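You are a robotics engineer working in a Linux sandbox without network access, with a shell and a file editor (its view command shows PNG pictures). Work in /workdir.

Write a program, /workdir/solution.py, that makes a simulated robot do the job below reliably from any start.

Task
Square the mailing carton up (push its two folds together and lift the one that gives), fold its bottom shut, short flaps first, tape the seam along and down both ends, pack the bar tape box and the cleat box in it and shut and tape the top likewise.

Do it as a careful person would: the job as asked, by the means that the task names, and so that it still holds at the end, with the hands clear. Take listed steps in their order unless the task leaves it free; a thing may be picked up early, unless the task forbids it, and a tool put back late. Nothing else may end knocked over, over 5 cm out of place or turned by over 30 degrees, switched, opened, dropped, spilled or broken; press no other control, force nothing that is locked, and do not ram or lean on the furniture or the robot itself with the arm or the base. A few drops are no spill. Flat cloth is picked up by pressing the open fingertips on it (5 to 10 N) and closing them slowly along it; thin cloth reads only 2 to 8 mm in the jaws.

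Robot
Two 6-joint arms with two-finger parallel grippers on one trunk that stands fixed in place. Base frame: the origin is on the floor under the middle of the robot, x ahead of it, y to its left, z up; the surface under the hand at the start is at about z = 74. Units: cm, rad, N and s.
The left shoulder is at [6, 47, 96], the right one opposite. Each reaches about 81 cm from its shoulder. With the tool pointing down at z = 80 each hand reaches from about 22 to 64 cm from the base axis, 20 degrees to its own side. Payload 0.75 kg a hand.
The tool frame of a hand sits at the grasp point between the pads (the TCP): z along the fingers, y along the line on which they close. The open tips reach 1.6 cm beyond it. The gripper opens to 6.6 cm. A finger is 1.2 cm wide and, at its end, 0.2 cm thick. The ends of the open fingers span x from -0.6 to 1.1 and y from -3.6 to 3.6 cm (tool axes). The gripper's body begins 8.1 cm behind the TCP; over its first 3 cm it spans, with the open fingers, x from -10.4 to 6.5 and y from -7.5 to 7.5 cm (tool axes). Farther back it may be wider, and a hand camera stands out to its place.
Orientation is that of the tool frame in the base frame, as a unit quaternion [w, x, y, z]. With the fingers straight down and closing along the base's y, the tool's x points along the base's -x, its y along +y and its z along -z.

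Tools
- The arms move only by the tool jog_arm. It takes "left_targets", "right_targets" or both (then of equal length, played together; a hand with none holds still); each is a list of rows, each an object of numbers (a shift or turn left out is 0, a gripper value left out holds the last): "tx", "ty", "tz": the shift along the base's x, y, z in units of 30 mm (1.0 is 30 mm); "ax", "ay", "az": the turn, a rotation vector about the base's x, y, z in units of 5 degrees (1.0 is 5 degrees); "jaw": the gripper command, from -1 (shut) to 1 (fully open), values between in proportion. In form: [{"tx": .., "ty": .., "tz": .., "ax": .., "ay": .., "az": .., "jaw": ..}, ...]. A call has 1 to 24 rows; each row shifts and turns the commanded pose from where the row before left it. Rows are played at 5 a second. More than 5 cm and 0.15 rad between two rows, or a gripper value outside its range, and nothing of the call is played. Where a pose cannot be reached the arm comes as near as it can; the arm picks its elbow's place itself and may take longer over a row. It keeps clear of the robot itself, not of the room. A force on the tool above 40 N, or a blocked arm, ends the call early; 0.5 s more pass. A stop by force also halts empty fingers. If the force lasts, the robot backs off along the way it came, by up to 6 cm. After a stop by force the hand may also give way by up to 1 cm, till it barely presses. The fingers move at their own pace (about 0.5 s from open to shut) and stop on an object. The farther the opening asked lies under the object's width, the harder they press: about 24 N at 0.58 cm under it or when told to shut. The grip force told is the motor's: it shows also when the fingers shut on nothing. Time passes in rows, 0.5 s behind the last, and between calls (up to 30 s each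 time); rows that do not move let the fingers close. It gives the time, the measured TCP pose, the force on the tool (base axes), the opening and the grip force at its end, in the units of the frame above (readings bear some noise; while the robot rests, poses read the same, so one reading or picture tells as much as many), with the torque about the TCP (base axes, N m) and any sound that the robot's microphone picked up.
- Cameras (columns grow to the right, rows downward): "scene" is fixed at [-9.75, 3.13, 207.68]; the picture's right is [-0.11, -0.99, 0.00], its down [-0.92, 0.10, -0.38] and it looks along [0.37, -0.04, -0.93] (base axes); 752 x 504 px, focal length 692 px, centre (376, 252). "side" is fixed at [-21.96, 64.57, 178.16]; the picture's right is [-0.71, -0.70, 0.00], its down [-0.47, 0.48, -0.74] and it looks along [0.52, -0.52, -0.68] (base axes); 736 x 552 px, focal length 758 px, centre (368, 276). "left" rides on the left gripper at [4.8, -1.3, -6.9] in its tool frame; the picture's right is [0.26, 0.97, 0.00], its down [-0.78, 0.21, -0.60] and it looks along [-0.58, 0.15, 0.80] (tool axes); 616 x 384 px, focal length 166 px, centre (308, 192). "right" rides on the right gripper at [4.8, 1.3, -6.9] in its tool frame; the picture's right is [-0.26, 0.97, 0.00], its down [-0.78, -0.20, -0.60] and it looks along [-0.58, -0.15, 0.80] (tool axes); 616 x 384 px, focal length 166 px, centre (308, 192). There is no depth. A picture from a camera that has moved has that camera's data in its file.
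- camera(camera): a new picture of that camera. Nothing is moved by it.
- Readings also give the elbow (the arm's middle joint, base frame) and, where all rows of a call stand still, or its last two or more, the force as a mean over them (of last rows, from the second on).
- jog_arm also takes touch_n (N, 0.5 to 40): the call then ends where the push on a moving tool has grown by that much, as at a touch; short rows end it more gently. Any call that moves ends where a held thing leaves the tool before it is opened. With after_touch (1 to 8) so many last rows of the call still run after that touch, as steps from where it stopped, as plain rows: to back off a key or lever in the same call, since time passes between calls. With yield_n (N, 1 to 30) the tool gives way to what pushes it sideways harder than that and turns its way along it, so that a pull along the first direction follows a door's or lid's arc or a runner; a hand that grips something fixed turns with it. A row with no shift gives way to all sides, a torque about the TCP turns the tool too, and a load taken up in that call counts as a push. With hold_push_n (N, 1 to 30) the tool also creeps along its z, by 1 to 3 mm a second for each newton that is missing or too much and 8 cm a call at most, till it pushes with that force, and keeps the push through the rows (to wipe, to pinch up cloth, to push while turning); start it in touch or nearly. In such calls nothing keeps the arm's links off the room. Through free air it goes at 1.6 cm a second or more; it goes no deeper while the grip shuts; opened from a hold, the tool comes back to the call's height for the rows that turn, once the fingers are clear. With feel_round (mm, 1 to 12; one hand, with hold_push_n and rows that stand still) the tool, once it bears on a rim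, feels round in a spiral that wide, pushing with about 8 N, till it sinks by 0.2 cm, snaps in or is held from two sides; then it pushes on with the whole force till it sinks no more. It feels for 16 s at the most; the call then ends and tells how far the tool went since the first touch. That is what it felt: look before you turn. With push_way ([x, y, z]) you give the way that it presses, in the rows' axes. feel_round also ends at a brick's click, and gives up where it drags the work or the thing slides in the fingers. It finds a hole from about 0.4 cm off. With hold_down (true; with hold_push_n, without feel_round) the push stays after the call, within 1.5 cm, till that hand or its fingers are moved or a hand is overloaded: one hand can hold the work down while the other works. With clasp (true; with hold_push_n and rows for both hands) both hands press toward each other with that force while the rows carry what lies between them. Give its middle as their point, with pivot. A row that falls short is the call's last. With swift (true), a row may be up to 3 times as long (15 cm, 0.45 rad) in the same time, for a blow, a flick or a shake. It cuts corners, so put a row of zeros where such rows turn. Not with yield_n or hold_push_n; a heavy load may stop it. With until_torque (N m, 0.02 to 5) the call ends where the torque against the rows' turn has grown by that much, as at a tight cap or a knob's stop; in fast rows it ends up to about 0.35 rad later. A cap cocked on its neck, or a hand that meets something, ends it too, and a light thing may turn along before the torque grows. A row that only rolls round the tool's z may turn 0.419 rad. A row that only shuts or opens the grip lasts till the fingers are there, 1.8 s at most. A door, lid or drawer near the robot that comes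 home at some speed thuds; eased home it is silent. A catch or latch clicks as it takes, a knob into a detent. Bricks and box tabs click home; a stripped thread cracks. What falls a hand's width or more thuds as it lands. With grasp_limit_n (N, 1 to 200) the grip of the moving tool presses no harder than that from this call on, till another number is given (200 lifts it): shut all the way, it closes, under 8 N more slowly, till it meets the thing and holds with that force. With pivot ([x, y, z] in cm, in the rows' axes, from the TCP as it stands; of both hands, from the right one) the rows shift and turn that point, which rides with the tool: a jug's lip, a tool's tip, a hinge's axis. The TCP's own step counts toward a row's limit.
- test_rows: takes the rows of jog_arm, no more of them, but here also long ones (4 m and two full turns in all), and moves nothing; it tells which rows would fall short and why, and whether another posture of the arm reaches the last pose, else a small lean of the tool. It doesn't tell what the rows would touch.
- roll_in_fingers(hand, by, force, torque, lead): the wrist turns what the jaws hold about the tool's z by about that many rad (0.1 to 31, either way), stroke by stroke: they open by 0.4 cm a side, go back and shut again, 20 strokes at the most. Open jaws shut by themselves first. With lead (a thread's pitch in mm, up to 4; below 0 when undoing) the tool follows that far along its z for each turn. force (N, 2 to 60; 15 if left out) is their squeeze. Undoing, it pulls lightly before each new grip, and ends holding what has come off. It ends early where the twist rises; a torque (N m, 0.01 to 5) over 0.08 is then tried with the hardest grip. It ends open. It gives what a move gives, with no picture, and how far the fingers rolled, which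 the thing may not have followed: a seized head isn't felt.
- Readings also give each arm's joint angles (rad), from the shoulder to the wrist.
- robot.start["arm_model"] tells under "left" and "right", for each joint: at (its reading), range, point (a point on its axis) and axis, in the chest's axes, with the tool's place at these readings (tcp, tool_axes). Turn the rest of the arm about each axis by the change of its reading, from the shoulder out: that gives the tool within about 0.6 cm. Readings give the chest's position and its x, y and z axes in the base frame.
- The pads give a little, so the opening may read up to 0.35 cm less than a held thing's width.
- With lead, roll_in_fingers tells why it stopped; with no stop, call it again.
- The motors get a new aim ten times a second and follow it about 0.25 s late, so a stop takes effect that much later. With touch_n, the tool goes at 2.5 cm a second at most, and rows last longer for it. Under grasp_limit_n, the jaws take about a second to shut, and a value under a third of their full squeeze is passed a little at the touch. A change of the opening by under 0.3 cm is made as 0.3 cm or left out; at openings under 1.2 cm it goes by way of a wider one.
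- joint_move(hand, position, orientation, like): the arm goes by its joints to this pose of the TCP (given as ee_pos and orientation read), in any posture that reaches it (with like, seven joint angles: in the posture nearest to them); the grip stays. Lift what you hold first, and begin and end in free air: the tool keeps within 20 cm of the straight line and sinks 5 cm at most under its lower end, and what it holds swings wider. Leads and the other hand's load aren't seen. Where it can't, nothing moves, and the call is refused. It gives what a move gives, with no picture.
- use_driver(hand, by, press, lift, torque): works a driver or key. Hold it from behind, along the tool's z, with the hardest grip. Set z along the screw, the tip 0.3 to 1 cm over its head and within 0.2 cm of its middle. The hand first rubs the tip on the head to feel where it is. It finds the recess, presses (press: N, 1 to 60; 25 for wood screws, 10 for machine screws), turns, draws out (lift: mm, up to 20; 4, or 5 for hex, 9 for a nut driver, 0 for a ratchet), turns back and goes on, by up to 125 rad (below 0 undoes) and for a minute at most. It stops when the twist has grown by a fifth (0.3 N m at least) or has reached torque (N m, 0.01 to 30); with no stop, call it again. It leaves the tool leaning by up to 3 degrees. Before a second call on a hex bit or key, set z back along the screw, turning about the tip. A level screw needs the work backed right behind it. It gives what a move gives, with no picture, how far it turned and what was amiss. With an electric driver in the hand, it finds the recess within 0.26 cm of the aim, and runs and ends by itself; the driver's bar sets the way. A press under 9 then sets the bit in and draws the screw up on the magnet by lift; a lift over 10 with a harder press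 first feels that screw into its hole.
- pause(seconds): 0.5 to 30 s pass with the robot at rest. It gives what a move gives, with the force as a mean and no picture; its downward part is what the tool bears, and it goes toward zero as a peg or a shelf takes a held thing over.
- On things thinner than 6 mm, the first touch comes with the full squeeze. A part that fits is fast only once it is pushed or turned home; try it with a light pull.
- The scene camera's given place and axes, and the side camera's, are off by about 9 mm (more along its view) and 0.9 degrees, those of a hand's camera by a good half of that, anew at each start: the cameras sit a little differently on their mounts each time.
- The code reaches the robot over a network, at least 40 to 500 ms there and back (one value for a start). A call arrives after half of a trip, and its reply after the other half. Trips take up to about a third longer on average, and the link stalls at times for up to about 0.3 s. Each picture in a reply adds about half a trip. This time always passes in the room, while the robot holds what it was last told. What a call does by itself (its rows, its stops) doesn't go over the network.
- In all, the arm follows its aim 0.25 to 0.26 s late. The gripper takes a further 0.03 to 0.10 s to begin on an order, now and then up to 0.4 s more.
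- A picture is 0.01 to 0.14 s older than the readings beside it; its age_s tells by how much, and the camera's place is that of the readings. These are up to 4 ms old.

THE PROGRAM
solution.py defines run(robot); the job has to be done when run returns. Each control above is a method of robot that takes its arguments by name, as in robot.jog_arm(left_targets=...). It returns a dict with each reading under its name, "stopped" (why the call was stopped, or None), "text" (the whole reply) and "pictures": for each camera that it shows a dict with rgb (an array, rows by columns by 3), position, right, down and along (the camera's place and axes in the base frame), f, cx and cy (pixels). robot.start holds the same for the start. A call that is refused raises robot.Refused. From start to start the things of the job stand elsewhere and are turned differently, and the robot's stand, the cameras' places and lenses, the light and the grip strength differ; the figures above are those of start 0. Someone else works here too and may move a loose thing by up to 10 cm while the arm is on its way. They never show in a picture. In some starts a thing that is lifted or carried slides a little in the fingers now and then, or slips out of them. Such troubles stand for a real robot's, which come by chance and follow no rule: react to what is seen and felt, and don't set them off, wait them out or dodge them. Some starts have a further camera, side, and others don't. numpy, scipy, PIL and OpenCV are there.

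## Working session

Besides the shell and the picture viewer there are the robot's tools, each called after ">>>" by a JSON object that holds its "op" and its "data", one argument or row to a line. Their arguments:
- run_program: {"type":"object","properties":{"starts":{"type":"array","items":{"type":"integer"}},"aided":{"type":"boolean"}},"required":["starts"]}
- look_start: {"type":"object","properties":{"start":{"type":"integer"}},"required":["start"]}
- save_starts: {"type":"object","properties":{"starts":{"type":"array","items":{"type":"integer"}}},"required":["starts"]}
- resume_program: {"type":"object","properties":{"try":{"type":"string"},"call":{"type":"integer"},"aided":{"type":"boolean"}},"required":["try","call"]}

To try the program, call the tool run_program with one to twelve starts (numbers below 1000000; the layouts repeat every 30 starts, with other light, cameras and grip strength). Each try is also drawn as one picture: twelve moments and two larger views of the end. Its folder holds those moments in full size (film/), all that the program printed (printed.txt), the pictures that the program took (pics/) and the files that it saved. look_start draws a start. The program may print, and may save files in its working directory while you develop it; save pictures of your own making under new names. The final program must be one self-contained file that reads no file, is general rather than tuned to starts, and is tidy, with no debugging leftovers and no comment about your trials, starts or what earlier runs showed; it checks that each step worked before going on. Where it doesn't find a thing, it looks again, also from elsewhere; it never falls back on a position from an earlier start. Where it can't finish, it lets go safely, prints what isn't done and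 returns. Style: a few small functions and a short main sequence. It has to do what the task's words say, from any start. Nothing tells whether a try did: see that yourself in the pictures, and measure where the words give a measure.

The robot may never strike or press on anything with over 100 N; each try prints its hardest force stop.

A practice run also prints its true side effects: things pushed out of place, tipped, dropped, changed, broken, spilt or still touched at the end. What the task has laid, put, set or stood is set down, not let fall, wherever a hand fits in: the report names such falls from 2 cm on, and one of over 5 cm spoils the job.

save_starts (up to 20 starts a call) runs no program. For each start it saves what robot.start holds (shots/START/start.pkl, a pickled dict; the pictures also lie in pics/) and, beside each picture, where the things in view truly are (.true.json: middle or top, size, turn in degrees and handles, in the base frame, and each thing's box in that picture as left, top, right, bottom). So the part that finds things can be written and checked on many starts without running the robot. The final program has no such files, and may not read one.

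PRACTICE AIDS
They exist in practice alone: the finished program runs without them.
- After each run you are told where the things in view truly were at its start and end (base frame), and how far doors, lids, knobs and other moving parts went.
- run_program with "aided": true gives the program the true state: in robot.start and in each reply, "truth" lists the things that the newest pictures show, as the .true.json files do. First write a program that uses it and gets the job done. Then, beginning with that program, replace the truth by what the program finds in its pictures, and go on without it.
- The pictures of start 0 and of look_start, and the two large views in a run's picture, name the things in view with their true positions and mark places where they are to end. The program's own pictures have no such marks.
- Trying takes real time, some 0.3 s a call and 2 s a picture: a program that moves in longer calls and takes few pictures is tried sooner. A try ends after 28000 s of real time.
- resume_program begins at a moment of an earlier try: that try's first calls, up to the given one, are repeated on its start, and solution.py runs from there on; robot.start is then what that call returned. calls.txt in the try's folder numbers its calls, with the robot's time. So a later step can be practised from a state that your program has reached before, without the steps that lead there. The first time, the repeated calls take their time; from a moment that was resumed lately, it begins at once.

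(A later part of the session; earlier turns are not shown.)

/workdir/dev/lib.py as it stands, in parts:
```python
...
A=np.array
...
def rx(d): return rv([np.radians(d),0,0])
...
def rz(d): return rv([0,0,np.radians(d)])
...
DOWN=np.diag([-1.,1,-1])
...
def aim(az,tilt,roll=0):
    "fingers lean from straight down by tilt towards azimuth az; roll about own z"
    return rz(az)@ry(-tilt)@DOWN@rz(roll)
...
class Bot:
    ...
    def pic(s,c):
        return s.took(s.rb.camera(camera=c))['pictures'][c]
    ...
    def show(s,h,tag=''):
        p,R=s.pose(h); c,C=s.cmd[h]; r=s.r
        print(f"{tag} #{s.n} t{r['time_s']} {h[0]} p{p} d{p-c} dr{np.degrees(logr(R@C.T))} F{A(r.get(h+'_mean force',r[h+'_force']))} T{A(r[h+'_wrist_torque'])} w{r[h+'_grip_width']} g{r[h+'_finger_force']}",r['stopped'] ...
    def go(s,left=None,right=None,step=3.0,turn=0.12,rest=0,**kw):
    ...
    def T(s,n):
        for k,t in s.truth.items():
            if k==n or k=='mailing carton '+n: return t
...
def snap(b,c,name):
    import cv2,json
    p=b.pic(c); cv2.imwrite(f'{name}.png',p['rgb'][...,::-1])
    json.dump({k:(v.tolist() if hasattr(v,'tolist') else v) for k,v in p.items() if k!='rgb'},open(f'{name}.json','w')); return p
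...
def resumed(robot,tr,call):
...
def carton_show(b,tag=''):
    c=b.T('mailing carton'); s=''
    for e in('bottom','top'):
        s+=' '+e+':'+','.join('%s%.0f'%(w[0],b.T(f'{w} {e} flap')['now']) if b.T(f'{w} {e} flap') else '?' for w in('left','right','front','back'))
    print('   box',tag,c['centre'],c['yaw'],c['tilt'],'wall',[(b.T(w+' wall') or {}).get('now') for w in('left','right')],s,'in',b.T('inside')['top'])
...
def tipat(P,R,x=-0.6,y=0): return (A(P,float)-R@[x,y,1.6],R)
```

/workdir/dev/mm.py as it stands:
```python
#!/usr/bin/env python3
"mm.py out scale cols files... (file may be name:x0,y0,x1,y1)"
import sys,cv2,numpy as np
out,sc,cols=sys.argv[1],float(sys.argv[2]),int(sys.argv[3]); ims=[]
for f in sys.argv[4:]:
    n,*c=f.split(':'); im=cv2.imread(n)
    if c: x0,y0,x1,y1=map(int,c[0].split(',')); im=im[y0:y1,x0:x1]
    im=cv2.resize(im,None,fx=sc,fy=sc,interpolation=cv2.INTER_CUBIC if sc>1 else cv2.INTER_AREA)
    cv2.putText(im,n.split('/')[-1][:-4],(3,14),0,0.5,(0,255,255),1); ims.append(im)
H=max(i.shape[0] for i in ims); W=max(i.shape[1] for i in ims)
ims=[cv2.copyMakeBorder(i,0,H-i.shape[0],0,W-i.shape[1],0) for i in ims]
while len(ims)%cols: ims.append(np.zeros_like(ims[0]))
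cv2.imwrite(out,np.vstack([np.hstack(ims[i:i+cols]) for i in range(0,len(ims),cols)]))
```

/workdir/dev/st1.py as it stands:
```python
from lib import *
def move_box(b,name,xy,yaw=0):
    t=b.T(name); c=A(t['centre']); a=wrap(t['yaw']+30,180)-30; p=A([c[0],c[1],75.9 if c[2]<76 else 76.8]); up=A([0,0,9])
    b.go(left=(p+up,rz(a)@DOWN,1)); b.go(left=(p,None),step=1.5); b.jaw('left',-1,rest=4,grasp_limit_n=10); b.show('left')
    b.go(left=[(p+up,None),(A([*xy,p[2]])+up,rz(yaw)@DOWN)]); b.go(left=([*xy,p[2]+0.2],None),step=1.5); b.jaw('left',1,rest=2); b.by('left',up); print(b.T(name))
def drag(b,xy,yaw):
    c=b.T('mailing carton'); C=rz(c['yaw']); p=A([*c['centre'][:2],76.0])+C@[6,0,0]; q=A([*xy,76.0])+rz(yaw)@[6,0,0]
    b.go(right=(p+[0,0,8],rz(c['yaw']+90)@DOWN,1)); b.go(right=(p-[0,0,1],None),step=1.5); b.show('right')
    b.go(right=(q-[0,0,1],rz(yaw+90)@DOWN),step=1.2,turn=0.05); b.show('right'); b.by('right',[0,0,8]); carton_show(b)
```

```bash
cd $(/workdir/dev/last); pwd; cat log.txt | cut -c1-110;  ../../dev/mm.py /workdir/m.png 1 2 c_s.png:200,100,600,434 c_c.png:200,50,600,384
```

```text
/workdir/runs/012_start0
 #27 t59.3 l p[43.91  7.05 76.11] d[0.77 1.9  0.12] dr[0.17 1.66 0.72] F[-8.9  14.09  9.2 ] T[ 0.   -0.16  0.2
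 #27 t59.3 r p[ 44.35 -28.64  79.41] d[ 0.07 -2.58 -0.78] dr[-0.42  2.66 -2.38] F[ -3.13 -10.35  -1.99] T[-0.0
   box  [44.2, -4.3, 75.1] -89.0 5 wall [2.0, None]  bottom:l0,?,f0,b0 top:l0,?,f0,b0 in [39.7, -3.7, 82.2]
 #28 t61.0 l p[43.1   5.29 76.09] d[-0.04  0.84  0.1 ] dr[-0.08  1.46 -0.7 ] F[-5.25  6.17  4.94] T[-0.03 -0.0
 #28 t61.0 r p[ 43.59 -25.56  79.88] d[-0.69 -0.3  -0.31] dr[0.33 2.25 0.18] F[-4.24 -2.34 -0.29] T[-0.07  0.0
   box  [43.9, -6.3, 74.2] -86.0 0 wall [2.0, None]  bottom:l0,?,f0,b0 top:l0,?,f0,b0 in [39.4, -6.6, 81.3]
 #29 t62.6 l p[43.18  4.72 76.13] d[0.04 0.97 0.14] dr[-0.12  1.56 -0.48] F[-5.76  6.05  5.45] T[-0.08 -0.09 -
 #29 t62.6 r p[ 43.9  -25.    80.22] d[-0.38 -0.54  0.03] dr[0.59 1.69 0.18] F[-6.66 -3.93  1.28] T[ 0.   -0.0
   box  [43.9, -6.8, 74.2] -87.0 0 wall [2.0, None]  bottom:l0,?,f0,b0 top:l0,?,f0,b0 in [39.5, -7.1, 81.3]
 #30 t64.3 l p[43.22  4.   76.14] d[0.08 0.95 0.15] dr[-0.11  1.41 -0.41] F[-5.79  6.19  5.67] T[-0.08 -0.01 -
 #30 t64.3 r p[ 43.91 -24.17  80.35] d[-0.37 -0.51  0.16] dr[0.66 1.62 0.09] F[-7.31 -3.66  1.69] T[ 0.08 -0.1
   box  [43.9, -7.5, 74.2] -87.0 0 wall [2.0, None]  bottom:l0,?,f0,b0 top:l0,?,f0,b0 in [39.5, -7.8, 81.3]
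 #31 t66.0 l p[43.21  3.25 76.16] d[0.07 0.9  0.17] dr[-0.01  1.46 -0.52] F[-5.36  6.02  5.48] T[-0.1  -0.09 -
 #31 t66.0 r p[ 43.87 -23.41  80.38] d[-0.41 -0.55  0.19] dr[0.67 1.63 0.01] F[-7.12 -3.97  1.59] T[ 0.06 -0.0
   box  [43.9, -8.2, 74.2] -87.0 0 wall [2.0, None]  bottom:l0,?,f0,b0 top:l0,?,f0,b0 in [39.4, -8.4, 81.3]
 #32 t67.7 l p[43.25  2.62 76.17] d[0.11 0.97 0.18] dr[-0.01  1.46 -0.52] F[-6.    6.48  5.72] T[-0.09 -0.06 -
 #32 t67.7 r p[ 44.01 -22.62  80.31] d[-0.27 -0.56  0.12] dr[0.67 1.63 0.01] F[-7.01 -4.39  1.55] T[ 0.08 -0.0
   box  [43.9, -8.8, 74.2] -88.0 0 wall [2.0, None]  bottom:l0,?,f0,b0 top:l0,?,f0,b0 in [39.4, -9.0, 81.3]
 #33 t69.3 l p[43.36  1.86 76.18] d[0.22 0.91 0.19] dr[-0.11  1.35 -0.56] F[-6.2   6.56  5.92] T[-0.05 -0.06 -
 #33 t69.3 r p[ 44.04 -21.85  80.34] d[-0.24 -0.59  0.15] dr[ 0.66  1.64 -0.07] F[-6.46 -4.12  1.78] T[0.06 0.
   box  [43.8, -9.6, 74.2] -88.0 0 wall [2.0, None]  bottom:l0,?,f0,b0 top:l0,?,f0,b0 in [39.4, -9.7, 81.3]
 #34 t71.1 l p[43.35  1.19 76.16] d[0.21 0.94 0.17] dr[-0.04  1.49 -0.45] F[-5.92  6.78  5.81] T[-0.08 -0.04  
 #34 t71.1 r p[ 44.04 -21.06  80.29] d[-0.24 -0.6   0.1 ] dr[0.67 1.63 0.01] F[-7.04 -4.61  1.85] T[ 0.05 -0.0
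   box  [43.8, -10.2, 74.2] -88.0 0 wall [2.0, None]  bottom:l0,?,f0,b0 top:l0,?,f0,b0 in [39.4, -10.4, 81.3]
```

```bash
cd /workdir; cat > solution.py <<'E'
import sys; sys.path.insert(0,'/workdir/dev')
from st1 import *
@main
def run(robot,B):
    b=resumed(robot,'010',19); B.append(b)
    c=b.T('mailing carton'); C=rz(c['yaw']); o=A([*c['centre'][:2],74.0]); yaw=c['yaw']
    RL=aim(yaw,0); RR=rz(yaw+90)@rx(28)@DOWN
    def L(X,z): return tipat(o+C@[X,0,z],RL,-0.6)
    def Rr(X,z): return tipat(o+C@[X,0,z],RR,0.2,-3.3)
    b.go(left=(*L(-12,10),1),right=(*Rr(26,12),1)); 
    b.go(left=L(-11.5,-0.5),right=Rr(26.5,-0.2),step=1.5); b.show('left'); b.show('right')
    b.go(left=L(-9,-0.5),right=Rr(21.5,-0.2),step=0.5); b.show('left'); b.show('right'); carton_show(b)
    b.go(right=Rr(21,3.5),step=0.5); b.show('left'); b.show('right'); carton_show(b)
    for i in range(8):
        b.go(left=(b.cmd['left'][0]+[0,-0.7,0],None),right=(b.cmd['right'][0]+[0,0.8,0],None),step=0.4,rest=2); b.show('left');b.show('right'); carton_show(b)
        if b.T('left wall')['now']>8: break
    snap(b,'scene','c_c'); snap(b,'side','c_s')
E
```

```text
(no output)
```

>>> {"op": "resume_program", "data": {
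  "try": "010_start0",
  "call": 19,
  "aided": true
}}

```text
start 0: the program ran to its end; ended at 59 s after 6 calls; force stops 1, the hardest at 40 N; side effects: mail carton right is still touched; mail carton left is still touched; picture: runs/013_start0/film.png
truly, at the start (base frame, cm): mailing carton middle [41.3, -16.9, 74.2], turned -82.0 degrees; bar tape box middle [52.0, 17.0, 76.5], turned -90.0 degrees; mailing carton inside top [36.9, -17.6, 81.3], turned -82.0 degrees; cleat box middle [36.8, 11.1, 75.5], turned -38.0 degrees; mailing carton back wall middle [43.4, -30.7, 75.1], turned to 178.0 degrees (shut 90.0, open 0.0); mailing carton back top flap middle [52.0, -29.5, 75.1], turned to 0.0 degrees (shut 90.0, open 0.0); mailing carton back bottom flap middle [34.9, -32.0, 75.1], turned to 0.0 degrees (shut 90.0, open 0.0); red tape gun middle [47.2, -49.8, 76.9], turned 15.0 degrees; mailing carton front top flap middle [49.9, -15.6, 74.2], turned to 0.0 degrees (shut 90.0, open 0.0); mailing carton left wall middle [40.9, -13.9, 74.8], turned to 2.0 degrees (shut 90.0, open 0.0); mailing carton left top flap middle [49.1, -12.7, 74.8], turned to 0.0 degrees (shut 90.0, open 0.0); mailing carton front bottom flap middle [32.8, -18.2, 74.2], turned to 0.0 degrees (shut 90.0, open 0.0); mailing carton left bottom flap middle [32.8, -15.1, 74.8], turned to 0.0 degrees (shut 90.0, open 0.0); derailleur leaflet middle [78.9, -38.0, 87.3], turned -90.0 degrees
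truly, at the end (base frame, cm): mailing carton middle [43.9, -3.3, 75.1], turned -88.0 degrees; bar tape box middle [47.1, 36.2, 76.5], turned 1.0 degrees; mailing carton inside top [39.4, -2.8, 82.2], turned -88.0 degrees; cleat box middle [33.3, 36.2, 75.5], turned -1.0 degrees; mailing carton right wall middle [44.6, -20.2, 76.8], turned to 2.0 degrees (shut 90.0, open 0.0); mailing carton left wall middle [43.8, -0.2, 75.4], turned to 2.0 degrees (shut 90.0, open 0.0); mailing carton back wall middle [44.5, -17.1, 77.2], turned to 178.0 degrees (shut 90.0, open 0.0); mailing carton right bottom flap middle [36.4, -20.5, 76.8], turned to -0.0 degrees (shut 90.0, open 0.0); mailing carton left top flap middle [52.0, 0.1, 75.4], turned to 0.0 degrees (shut 90.0, open 0.0); mailing carton left bottom flap middle [35.5, -0.6, 75.4], turned to 0.0 degrees (shut 90.0, open 0.0); mailing carton back top flap middle [53.1, -16.8, 77.2], turned to 0.0 degrees (shut 90.0, open 0.0); mailing carton back bottom flap middle [35.9, -17.5, 77.2], turned to 0.0 degrees (shut 90.0, open 0.0); mailing carton front top flap middle [52.5, -2.9, 75.1], turned to 0.0 degrees (shut 90.0, open 0.0); mailing carton front bottom flap middle [35.3, -3.7, 75.1], turned to 0.0 degrees (shut 90.0, open 0.0); red tape gun middle [47.2, -49.8, 76.9], turned 15.0 degrees; carton leaflet middle [68.0, 18.4, 87.3], turned -89.0 degrees
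truly, parts that move: mailing carton back wall turns from 90 (shut) to 0 (open) degrees: 178 at the start, 178 to 178 on the way, 178 at the end; mailing carton back top flap turns from 90 (shut) to 0 (open) degrees: 0 at the start, 0 to 0 on the way, 0 at the end; mailing carton back bottom flap turns from 90 (shut) to 0 (open) degrees: 0 at the start, 0 to 0 on the way, 0 at the end; mailing carton front top flap turns from 90 (shut) to 0 (open) degrees: 0 at the start, 0 to 0 on the way, 0 at the end; mailing carton left wall turns from 90 (shut) to 0 (open) degrees: 2 at the start, 2 to 2 on the way, 2 at the end; mailing carton left top flap turns from 90 (shut) to 0 (open) degrees: 0 at the start, 0 to 0 on the way, 0 at the end; mailing carton front bottom flap turns from 90 (shut) to 0 (open) degrees: 0 at the start, 0 to 0 on the way, 0 at the end; mailing carton left bottom flap turns from 90 (shut) to 0 (open) degrees: 0 at the start, 0 to 0 on the way, 0 at the end
```

```bash
cd $(/workdir/dev/last); pwd; cat log.txt | cut -c1-110;  ../../dev/mm.py /workdir/m.png 1 2 c_s.png:200,100,600,434 c_c.png:200,50,600,384
```

```text
/workdir/runs/013_start0
 #21 t50.0 l p[42.88  8.31 75.75] d[-0.2   0.82  0.65] dr[0.21 2.03 0.43] F[-9.1 10.6 11.1] T[ 0.19 -0.09  0.1
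 #21 t50.0 r p[ 44.28 -28.87  77.36] d[-0.27  0.05  0.6 ] dr[ 0.03 -0.69 -0.16] F[0.6 0.9 3.3] T[-0.02  0.03 -
 #22 t52.9 l p[43.96  7.05 75.73] d[0.8  2.06 0.63] dr[1.02 2.04 1.65] F[-12.5  18.7  15.2] T[-0.01 -0.43  0.1
 #22 t52.9 r p[ 43.96 -24.88  76.9 ] d[-0.41 -0.96  0.14] dr[-0.34 -0.12 -1.08] F[-7.6 -5.4  2.5] T[-0.02  0.0
   box  [43.7, -3.2, 74.2] -88.0 0 wall [2.0, None]  bottom:l0,?,f0,b0 top:l0,?,f0,b0 in [39.2, -3.3, 81.4]
 #23 t55.3 l p[43.97  7.02 75.73] d[0.81 2.03 0.63] dr[1.02 2.04 1.65] F[-11.2  18.2  13.6] T[-0.03 -0.21  0.1
 #23 t55.3 r p[ 43.87 -24.84  79.51] d[-0.49 -1.42 -0.95] dr[-0.95  1.01 -1.39] F[-0.3 -3.6 -5. ] T[-0.06 -0.1
   box  [43.6, -3.3, 75.0] -89.0 5 wall [2.0, None]  bottom:l0,?,f0,b0 top:l0,?,f0,b0 in [39.1, -2.8, 82.1]
 #24 t57.0 l p[44.08  6.98 75.75] d[0.92 2.69 0.65] dr[1.98 2.55 1.81] F[-17.79  25.8   18.41] T[ 0.   -0.6   
 #24 t57.0 r p[ 44.44 -24.77  79.8 ] d[ 0.08 -2.15 -0.66] dr[-1.08  0.48 -2.11] F[-2.06 -9.02 -2.6 ] T[-0.08  
   box  [43.9, -3.3, 75.1] -88.0 5 wall [2.0, None]  bottom:l0,?,f0,b0 top:l0,?,f0,b0 in [39.4, -2.8, 82.2]
STOP stopped in row 3 (left hand): the force on the tool passed its limit at 40 N (the readings
STOPPED [ WARN:0@0.008] global loadsave.cpp:275 findDecoder imread_('c_s.png'): can't open/read file: check file path/integrity
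Traceback (most recent call last):
  File "/workdir/runs/013_start0/../../dev/mm.py", line 7, in <module>
    if c: x0,y0,x1,y1=map(int,c[0].split(',')); im=im[y0:y1,x0:x1]
                                                   ~~^^^^^^^^^^^^^
TypeError: 'NoneType' object is not subscriptable
```

```bash
cd /workdir; cat > solution.py <<'E'
import sys; sys.path.insert(0,'/workdir/dev')
from st1 import *
@main
def run(robot,B):
    b=resumed(robot,'013',21); B.append(b)
    c=b.T('mailing carton'); C=rz(c['yaw']); o=A([*c['centre'][:2],74.0]); yaw=c['yaw']
    RL=aim(yaw,0); RR=rz(yaw+90)@rx(28)@DOWN
    def L(X,z): return tipat(o+C@[X,0,z],RL,-0.6)
    def Rr(X,z): return tipat(o+C@[X,0,z],RR,0.2,-3.3)
    b.go(right=Rr(19.5,-0.2),step=0.5); b.show('left'); b.show('right'); carton_show(b)
    b.go(right=Rr(19,3.5),step=0.5); b.show('left'); b.show('right'); carton_show(b)
    for i in range(8):
        b.go(right=(b.cmd['right'][0]+[0,1,0],None),step=0.4,rest=2); b.show('left');b.show('right'); carton_show(b)
        if b.T('left wall')['now']>8: break
    snap(b,'scene','c_c'); snap(b,'side','c_s')
E
```

```text
(no output)
```

>>> {"op": "resume_program", "data": {
  "try": "013_start0",
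  "call": 21,
  "aided": true
}}

```text
start 0: the program ran to its end; ended at 73 s after 12 calls; force stops 0; side effects: mail carton back is still touched; mail carton right is still touched; mail carton left is still touched; picture: runs/014_start0/film.png
truly, at the start (base frame, cm): mailing carton middle [41.3, -16.9, 74.2], turned -82.0 degrees; bar tape box middle [52.0, 17.0, 76.5], turned -90.0 degrees; mailing carton inside top [36.9, -17.6, 81.3], turned -82.0 degrees; cleat box middle [36.8, 11.1, 75.5], turned -38.0 degrees; mailing carton back wall middle [43.4, -30.7, 75.1], turned to 178.0 degrees (shut 90.0, open 0.0); mailing carton back top flap middle [52.0, -29.5, 75.1], turned to 0.0 degrees (shut 90.0, open 0.0); mailing carton back bottom flap middle [34.9, -32.0, 75.1], turned to 0.0 degrees (shut 90.0, open 0.0); red tape gun middle [47.2, -49.8, 76.9], turned 15.0 degrees; mailing carton front top flap middle [49.9, -15.6, 74.2], turned to 0.0 degrees (shut 90.0, open 0.0); mailing carton left wall middle [40.9, -13.9, 74.8], turned to 2.0 degrees (shut 90.0, open 0.0); mailing carton left top flap middle [49.1, -12.7, 74.8], turned to 0.0 degrees (shut 90.0, open 0.0); mailing carton front bottom flap middle [32.8, -18.2, 74.2], turned to 0.0 degrees (shut 90.0, open 0.0); mailing carton left bottom flap middle [32.8, -15.1, 74.8], turned to 0.0 degrees (shut 90.0, open 0.0); derailleur leaflet middle [78.9, -38.0, 87.3], turned -90.0 degrees
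truly, at the end (base frame, cm): bar tape box middle [47.1, 36.2, 76.5], turned 1.0 degrees; mailing carton inside top [40.7, 1.1, 83.6], turned -87.0 degrees; cleat box middle [33.3, 36.2, 75.5], turned -1.0 degrees; mailing carton back wall middle [46.0, -13.7, 81.0], turned to 178.0 degrees (shut 90.0, open 0.0); mailing carton left wall middle [45.1, 2.7, 76.5], turned to 2.0 degrees (shut 90.0, open 0.0); mailing carton back top flap middle [54.7, -13.2, 80.9], turned to 0.0 degrees (shut 90.0, open 0.0); mailing carton back bottom flap middle [37.4, -14.2, 81.0], turned to 0.0 degrees (shut 90.0, open 0.0); mailing carton left bottom flap middle [36.8, 2.2, 76.5], turned to 0.0 degrees (shut 90.0, open 0.0); mailing carton left top flap middle [53.3, 3.2, 76.5], turned to 0.0 degrees (shut 90.0, open 0.0); mailing carton front bottom flap middle [36.6, -0.9, 76.7], turned to 0.0 degrees (shut 90.0, open 0.0); mailing carton front top flap middle [53.9, 0.1, 76.6], turned to 0.0 degrees (shut 90.0, open 0.0); carton leaflet middle [68.0, 18.4, 87.3], turned -89.0 degrees; red tape gun middle [47.2, -49.8, 76.9], turned 15.0 degrees; derailleur leaflet middle [78.9, -38.0, 87.3], turned -90.0 degrees
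truly, parts that move: mailing carton back wall turns from 90 (shut) to 0 (open) degrees: 178 at the start, 178 to 178 on the way, 178 at the end; mailing carton back top flap turns from 90 (shut) to 0 (open) degrees: 0 at the start, 0 to 0 on the way, 0 at the end; mailing carton back bottom flap turns from 90 (shut) to 0 (open) degrees: 0 at the start, 0 to 0 on the way, 0 at the end; mailing carton front top flap turns from 90 (shut) to 0 (open) degrees: 0 at the start, 0 to 0 on the way, 0 at the end; mailing carton left wall turns from 90 (shut) to 0 (open) degrees: 2 at the start, 2 to 2 on the way, 2 at the end; mailing carton left top flap turns from 90 (shut) to 0 (open) degrees: 0 at the start, 0 to 0 on the way, 0 at the end; mailing carton front bottom flap turns from 90 (shut) to 0 (open) degrees: 0 at the start, 0 to 0 on the way, 0 at the end; mailing carton left bottom flap turns from 90 (shut) to 0 (open) degrees: 0 at the start, 0 to 0 on the way, 0 at the end
```

```bash
cd $(/workdir/dev/last); pwd; cat log.txt | cut -c1-110
```

```text
/workdir/runs/014_start0
 #22 t53.6 l p[42.91  8.31 75.76] d[-0.17  0.82  0.66] dr[0.21 2.03 0.51] F[-9.4 10.3 10.7] T[ 0.01 -0.3   0.0
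 #22 t53.6 r p[ 44.19 -23.47  76.88] d[-0.11 -1.55  0.12] dr[-0.59 -0.23 -1.58] F[-7.1 -7.7  3. ] T[-0.02  0.0
   box  [43.7, -1.8, 74.2] -88.0 0 wall [2.0, None]  bottom:l0,?,f0,b0 top:l0,?,f0,b0 in [39.2, -2.0, 81.3]
 #23 t56.1 l p[42.91  8.32 75.76] d[-0.17  0.83  0.66] dr[0.37 2.03 0.27] F[-8.2 10.3 10.5] T[-0.07 -0.25 -0.0
 #23 t56.1 r p[ 44.14 -23.36  79.38] d[-0.15 -1.94 -1.08] dr[-1.3   0.84 -2.14] F[-0.1 -6.2 -5. ] T[-0.09 -0.1
   box  [43.6, -1.8, 74.9] -88.0 4 wall [2.0, None]  bottom:l0,?,f0,b0 top:l0,?,f0,b0 in [39.2, -1.4, 82.1]
 #24 t58.0 l p[42.91  8.32 75.75] d[-0.17  0.83  0.65] dr[0.37 2.03 0.51] F[-4.28  5.62 11.02] T[ 0.12 -0.13  
 #24 t58.0 r p[ 44.52 -23.32  79.61] d[ 0.23 -2.9  -0.85] dr[-1.66  0.58 -2.56] F[ -4.52 -12.88  -1.15] T[-0.2
   box  [43.7, -1.9, 75.0] -88.0 5 wall [2.0, None]  bottom:l0,?,f0,b0 top:l0,?,f0,b0 in [39.3, -1.4, 82.2]
 #25 t59.9 l p[42.93  8.34 75.75] d[-0.15  0.85  0.65] dr[0.37 2.03 0.27] F[-6.34  7.82 11.05] T[ 0.   -0.27  
 #25 t59.9 r p[ 44.34 -20.97  80.31] d[ 0.05 -1.55 -0.15] dr[-0.6   0.07 -1.86] F[-6.09 -9.66  1.81] T[-0.11 -
   box  [43.7, -1.7, 76.0] -88.0 11 wall [2.0, None]  bottom:l0,?,f0,b0 top:l0,?,f0,b0 in [39.2, -0.5, 83.1]
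 #26 t61.7 l p[42.93  8.33 75.75] d[-0.15  0.84  0.65] dr[0.45 1.95 0.27] F[-7.33  9.16 11.85] T[ 0.02 -0.29  
 #26 t61.7 r p[ 43.92 -19.35  80.49] d[-0.37 -0.93  0.03] dr[-0.34 -0.06 -0.83] F[-6.53 -6.91  2.78] T[0.04 0.
   box  [43.7, -1.6, 76.5] -88.0 14 wall [2.0, None]  bottom:l0,?,f0,b0 top:l0,?,f0,b0 in [39.2, -0.1, 83.5]
 #27 t63.7 l p[42.95  8.34 75.72] d[-0.13  0.85  0.62] dr[0.37 2.03 0.51] F[-6.64  8.99 10.89] T[ 0.08 -0.25  
 #27 t63.7 r p[ 44.36 -19.34  80.51] d[ 0.07 -1.92  0.05] dr[-0.7  -0.43 -0.8 ] F[-10.91 -15.01   6.32] T[ 0.8
   box  [43.8, -1.7, 76.6] -88.0 14 wall [2.0, None]  bottom:l0,?,f0,b0 top:l0,?,f0,b0 in [39.3, -0.1, 83.5]
 #28 t65.5 l p[43.04  8.41 75.72] d[-0.04  0.92  0.62] dr[0.45 1.95 0.68] F[-6.84  8.94 12.17] T[ 0.01 -0.26  
 #28 t65.5 r p[ 44.88 -19.25  80.58] d[ 0.59 -2.83  0.12] dr[-0.92 -0.68 -0.75] F[-12.73 -21.25   9.5 ] T[ 1.2
   box  [44.0, -1.6, 76.6] -87.0 14 wall [2.0, None]  bottom:l0,?,f0,b0 top:l0,?,f0,b0 in [39.5, -0.1, 83.6]
 #29 t67.4 l p[43.55  8.9  75.71] d[0.47 1.41 0.61] dr[0.62 1.63 1.  ] F[-5.1  10.09 11.26] T[-0.06 -0.33  0.1
 #29 t67.4 r p[ 45.36 -18.73  80.65] d[ 1.07 -3.31  0.19] dr[-0.92 -0.77 -1.83] F[-11.41 -21.48   8.93] T[ 1.2
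   box  [44.5, -1.1, 76.6] -87.0 14 wall [2.0, None]  bottom:l0,?,f0,b0 top:l0,?,f0,b0 in [40.0, 0.4, 83.6]
 #30 t69.3 l p[43.77  9.11 75.71] d[0.69 1.62 0.61] dr[0.7  1.55 1.32] F[-4.4  10.25 12.61] T[-0.08 -0.45  0.1
 #30 t69.3 r p[ 45.82 -18.5   80.64] d[ 1.53 -4.08  0.18] dr[-1.05 -1.16 -1.69] F[-12.63 -26.69  11.22] T[ 1.6
   box  [44.8, -0.9, 76.6] -87.0 14 wall [2.0, None]  bottom:l0,?,f0,b0 top:l0,?,f0,b0 in [40.3, 0.6, 83.6]
 #31 t71.3 l p[44.12  9.49 75.69] d[1.04 2.   0.59] dr[1.03 1.4  1.65] F[-3.35 11.07 12.54] T[-0.11 -0.4   0.0
 #31 t71.3 r p[ 46.37 -18.09  80.71] d[ 2.08 -4.67  0.25] dr[-1.15 -1.44 -2.  ] F[-11.92 -29.6   12.76] T[ 1.9
   box  [45.2, -0.4, 76.6] -87.0 14 wall [2.0, None]  bottom:l0,?,f0,b0 top:l0,?,f0,b0 in [40.7, 1.1, 83.6]
```

```bash
cd /workdir
cat > solution.py <<'E'
import sys; sys.path.insert(0,'/workdir/dev')
from st1 import *
@main
def run(robot,B):
    b=resumed(robot,'010',19); B.append(b)
    for tl,tr in((-3,-6),(-8,-14),(0,0)):
        b.pic('scene'); c=b.T('mailing carton'); C=rz(c['yaw']); o=A([*c['centre'][:2],74.0]); yaw=c['yaw']
        RL=aim(yaw,tl); RR=aim(yaw+180,tr); print('TILT',tl,tr)
        def L(X,z): return tipat(o+C@[X,0,z],RL,-0.6)
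        def Rr(X,z): return tipat(o+C@[X,0,z],RR,-0.6)
        b.go(left=(*L(-10.5,6),1),right=(*Rr(26,6),1)); 
        b.go(left=L(-10.5,-0.6),right=Rr(26.5,-0.2),step=1.5); b.show('left'); b.show('right')
        b.go(right=Rr(20.5,-0.2),step=0.5); b.show('right'); carton_show(b)
        b.go(right=Rr(20,2.5),step=0.5); b.show('right'); carton_show(b)
        try:
          for i in range(7):
            b.go(right=(b.cmd['right'][0]+[0,1,0],None),step=0.4,rest=2); b.show('right'); carton_show(b)
            if b.T('left wall')['now']>5: return
        except Stop: pass
        b.go(right=Rr(24,1)); b.go(right=Rr(26,6),left=L(-11,6))
E
```

```text
(no output)
```

>>> {"op": "resume_program", "data": {
  "try": "010_start0",
  "call": 19,
  "aided": true
}}

```text
start 0: the program ran to its end; ended at 123 s after 42 calls; force stops 0; side effects: none; picture: runs/015_start0/film.png
truly, at the start (base frame, cm): mailing carton middle [41.3, -16.9, 74.2], turned -82.0 degrees; bar tape box middle [52.0, 17.0, 76.5], turned -90.0 degrees; mailing carton inside top [36.9, -17.6, 81.3], turned -82.0 degrees; cleat box middle [36.8, 11.1, 75.5], turned -38.0 degrees; mailing carton back wall middle [43.4, -30.7, 75.1], turned to 178.0 degrees (shut 90.0, open 0.0); mailing carton back top flap middle [52.0, -29.5, 75.1], turned to 0.0 degrees (shut 90.0, open 0.0); mailing carton back bottom flap middle [34.9, -32.0, 75.1], turned to 0.0 degrees (shut 90.0, open 0.0); red tape gun middle [47.2, -49.8, 76.9], turned 15.0 degrees; mailing carton front top flap middle [49.9, -15.6, 74.2], turned to 0.0 degrees (shut 90.0, open 0.0); mailing carton left wall middle [40.9, -13.9, 74.8], turned to 2.0 degrees (shut 90.0, open 0.0); mailing carton left top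 flap middle [49.1, -12.7, 74.8], turned to 0.0 degrees (shut 90.0, open 0.0); mailing carton front bottom flap middle [32.8, -18.2, 74.2], turned to 0.0 degrees (shut 90.0, open 0.0); mailing carton left bottom flap middle [32.8, -15.1, 74.8], turned to 0.0 degrees (shut 90.0, open 0.0); derailleur leaflet middle [78.9, -38.0, 87.3], turned -90.0 degrees
truly, at the end (base frame, cm): mailing carton middle [46.4, -1.5, 74.2], turned -90.0 degrees; bar tape box middle [47.1, 36.2, 76.5], turned 1.0 degrees; mailing carton inside top [41.9, -1.5, 81.3], turned -90.0 degrees; cleat box middle [33.3, 36.2, 75.5], turned -1.0 degrees; mailing carton left wall middle [46.4, 1.5, 74.8], turned to 2.0 degrees (shut 90.0, open 0.0); mailing carton left top flap middle [54.7, 1.4, 74.8], turned to 0.0 degrees (shut 90.0, open 0.0); mailing carton right wall middle [46.3, -18.5, 74.4], turned to 2.0 degrees (shut 90.0, open 0.0); mailing carton left bottom flap middle [38.2, 1.5, 74.8], turned to 0.0 degrees (shut 90.0, open 0.0); mailing carton front top flap middle [55.0, -1.6, 74.2], turned to 0.0 degrees (shut 90.0, open 0.0); mailing carton right top flap middle [54.5, -18.6, 74.4], turned to 0.0 degrees (shut 90.0, open 0.0); mailing carton back wall middle [46.3, -15.5, 75.1], turned to 178.0 degrees (shut 90.0, open 0.0); mailing carton front bottom flap middle [37.8, -1.5, 74.2], turned to 0.0 degrees (shut 90.0, open 0.0); mailing carton back bottom flap middle [37.7, -15.5, 75.1], turned to 0.1 degrees (shut 90.0, open 0.0); mailing carton back top flap middle [54.9, -15.6, 75.1], turned to 0.1 degrees (shut 90.0, open 0.0); red tape gun middle [47.2, -49.8, 76.9], turned 15.0 degrees; carton leaflet middle [68.0, 18.4, 87.3], turned -89.0 degrees
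truly, parts that move: mailing carton back wall turns from 90 (shut) to 0 (open) degrees: 178 at the start, 178 to 178 on the way, 178 at the end; mailing carton back top flap turns from 90 (shut) to 0 (open) degrees: 0 at the start, 0 to 0.1 on the way, 0.1 at the end; mailing carton back bottom flap turns from 90 (shut) to 0 (open) degrees: 0 at the start, 0 to 0.1 on the way, 0.1 at the end; mailing carton front top flap turns from 90 (shut) to 0 (open) degrees: 0 at the start, 0 to 0.1 on the way, 0 at the end; mailing carton left wall turns from 90 (shut) to 0 (open) degrees: 2 at the start, 2 to 2 on the way, 2 at the end; mailing carton left top flap turns from 90 (shut) to 0 (open) degrees: 0 at the start, 0 to 0 on the way, 0 at the end; mailing carton front bottom flap turns from 90 (shut) to 0 (open) degrees: 0 at the start, 0 to 0 on the way, 0 at the end; mailing carton left bottom flap turns from 90 (shut) to 0 (open) degrees: 0 at the start, 0 to 0 on the way, 0 at the end
```

```bash
cd $(/workdir/dev/last); pwd; cat log.txt | sed 's/dr\[[^]]*\]//; s/T\[.*//; s/bottom.*//' | cut -c1-110
```

```text
/workdir/runs/015_start0
TILT -3 -6
 #22 t50.2 l p[42.92  6.98 75.71] d[-0.2   0.57  0.68]  F[-1.3  1.7  9.4] 
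 #22 t50.2 r p[ 44.26 -31.33  76.07] d[-0.18  0.18  0.62]  F[1.1 1.2 3. ] 
 #23 t53.5 r p[ 43.95 -27.39  75.8 ] d[-0.28 -1.87  0.35]  F[-11.5 -12.1  10. ] 
   box  [43.5, -3.1, 74.2] -88.0 0 wall [2.0, None]  
 #24 t55.6 r p[ 43.94 -27.33  77.08] d[-0.27 -2.31 -1.07]  F[ 0.  -7.1 -6.5] 
   box  [43.5, -3.1, 74.5] -88.0 2 wall [2.0, None]  
 #25 t57.4 r p[ 44.16 -27.27  77.48] d[-0.05 -3.25 -0.67]  F[ -7.39 -15.61  -0.3 ] 
   box  [43.6, -3.1, 74.7] -88.0 3 wall [2.0, None]  
 #26 t59.3 r p[ 44.6  -27.04  77.9 ] d[ 0.39 -4.02 -0.25]  F[-10.56 -20.33   3.14] 
   box  [43.9, -2.9, 74.8] -88.0 3 wall [2.0, None]  
 #27 t61.1 r p[ 44.94 -26.74  77.83] d[ 0.73 -4.72 -0.32]  F[-10.68 -23.29   3.15] 
   box  [44.2, -2.5, 74.7] -87.0 3 wall [2.0, None]  
 #28 t63.1 r p[ 45.3  -26.36  77.73] d[ 1.09 -5.34 -0.42]  F[-11.21 -26.     3.32] 
   box  [44.5, -2.2, 74.7] -87.0 3 wall [2.0, None]  
 #29 t64.9 r p[ 45.71 -26.02  77.62] d[ 1.5  -6.   -0.53]  F[-11.44 -28.62   3.29] 
   box  [44.7, -1.8, 74.7] -87.0 3 wall [2.0, None]  
 #30 t66.8 r p[ 45.98 -25.76  77.58] d[ 1.77 -6.74 -0.57]  F[-11.06 -30.69   3.27] 
   box  [45.0, -1.5, 74.7] -87.0 3 wall [2.0, None]  
STOP stopped in row 5 (right hand): the arm was blocked (hand on something outside); the comman
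TILT -8 -14
 #36 t75.4 l p[46.05 11.9  76.51] d[1.32 2.14 1.44]  F[-1.1  0.9  2.5] 
 #36 t75.4 r p[ 46.89 -27.43  76.23] d[0.19 0.33 0.73]  F[1.  1.3 2.4] 
 #37 t78.6 r p[ 46.47 -22.32  75.77] d[ 0.09 -0.55  0.27]  F[-6.9 -6.6  2.2] 
   box  [45.0, 1.9, 74.2] -87.0 0 wall [2.0, None]  
 #38 t80.7 r p[ 46.15 -21.93  77.04] d[-0.21 -0.66 -1.16]  F[ 0.7 -0.5 -4.7] 
   box  [45.0, 2.0, 74.2] -87.0 0 wall [2.0, None]  
 #39 t82.6 r p[ 46.46 -20.72  77.93] d[ 0.1  -0.45 -0.27]  F[-4.77 -4.37 -0.16] 
   box  [45.0, 2.0, 74.2] -87.0 0 wall [2.0, None]  
 #40 t84.5 r p[ 46.59 -19.7   78.38] d[ 0.23 -0.43  0.18]  F[-7.52 -7.27  2.21] 
   box  [45.0, 2.0, 74.2] -87.0 0 wall [2.0, None]  
 #41 t86.3 r p[ 46.52 -18.7   78.32] d[ 0.16 -0.43  0.12]  F[-8.35 -7.55  2.11] 
   box  [45.0, 2.0, 74.2] -87.0 0 wall [2.0, None]  
 #42 t88.3 r p[ 46.57 -17.78  78.24] d[ 0.21 -0.51  0.04]  F[-8.17 -8.    2.27] 
   box  [45.0, 2.0, 74.2] -87.0 0 wall [2.0, None]  
 #43 t90.2 r p[ 46.58 -16.73  78.28] d[ 0.22 -0.46  0.08]  F[-8.81 -8.22  2.26] 
   box  [45.0, 2.0, 74.2] -87.0 0 wall [2.0, None]  
 #44 t92.0 r p[ 46.65 -15.69  78.2 ] d[ 0.29 -0.42  0.  ]  F[-8.17 -8.06  1.9 ] 
   box  [45.0, 2.0, 74.2] -87.0 0 wall [2.0, None]  
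 #45 t94.0 r p[ 46.58 -14.75  78.28] d[ 0.22 -0.48  0.08]  F[-8.98 -9.37  1.96] 
   box  [45.0, 2.0, 74.2] -87.0 0 wall [2.0, None]  
TILT 0 0
 #50 t101.0 l p[47.82  9.47 76.52] d[1.23 2.27 1.52]  F[ 1.1 -0.4  2.8] 
 #50 t101.0 r p[ 46.22 -30.8   76.12] d[0.29 0.2  0.72]  F[1.5 1.2 2.9] 
 #51 t104.3 r p[ 46.   -25.56  75.66] d[-0.03 -0.56  0.26]  F[-8.1 -5.9  3.7] 
   box  [46.5, -1.2, 74.2] -91.0 0 wall [2.0, None]  
 #52 t106.3 r p[ 45.68 -25.08  77.17] d[-0.36 -0.58 -0.93]  F[ 0.4 -1.3 -5.1] 
   box  [46.5, -1.1, 74.2] -91.0 0 wall [2.0, None]  
 #53 t108.2 r p[ 45.81 -24.08  77.69] d[-0.23 -0.58 -0.41]  F[-3.03 -2.29 -2.06] 
   box  [46.5, -1.1, 74.2] -91.0 0 wall [2.0, None]  
 #54 t110.1 r p[ 46.02 -23.01  78.2 ] d[-0.02 -0.51  0.1 ]  F[-6.76 -4.86  1.71] 
   box  [46.5, -1.1, 74.2] -91.0 0 wall [2.0, None]  
 #55 t112.0 r p[ 46.04 -21.99  78.3 ] d[-0.   -0.49  0.2 ]  F[-7.13 -5.44  1.95] 
   box  [46.5, -1.1, 74.2] -91.0 0 wall [2.0, None]  
 #56 t113.8 r p[ 46.01 -21.01  78.22] d[-0.03 -0.51  0.12]  F[-7.78 -5.74  1.76] 
   box  [46.5, -1.1, 74.2] -91.0 0 wall [2.0, None]  
 #57 t115.7 r p[ 46.02 -19.98  78.29] d[-0.02 -0.48  0.19]  F[-8.03 -5.51  1.78] 
   box  [46.5, -1.1, 74.2] -91.0 0 wall [2.0, None]  
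 #58 t117.6 r p[ 46.03 -18.98  78.31] d[-0.01 -0.48  0.21]  F[-7.69 -6.13  2.29] 
   box  [46.5, -1.1, 74.2] -91.0 0 wall [2.0, None]  
 #59 t119.4 r p[ 46.04 -18.04  78.23] d[-0.   -0.54  0.13]  F[-7.7  -6.6   1.82] 
   box  [46.5, -1.1, 74.2] -91.0 0 wall [2.0, None]  
```

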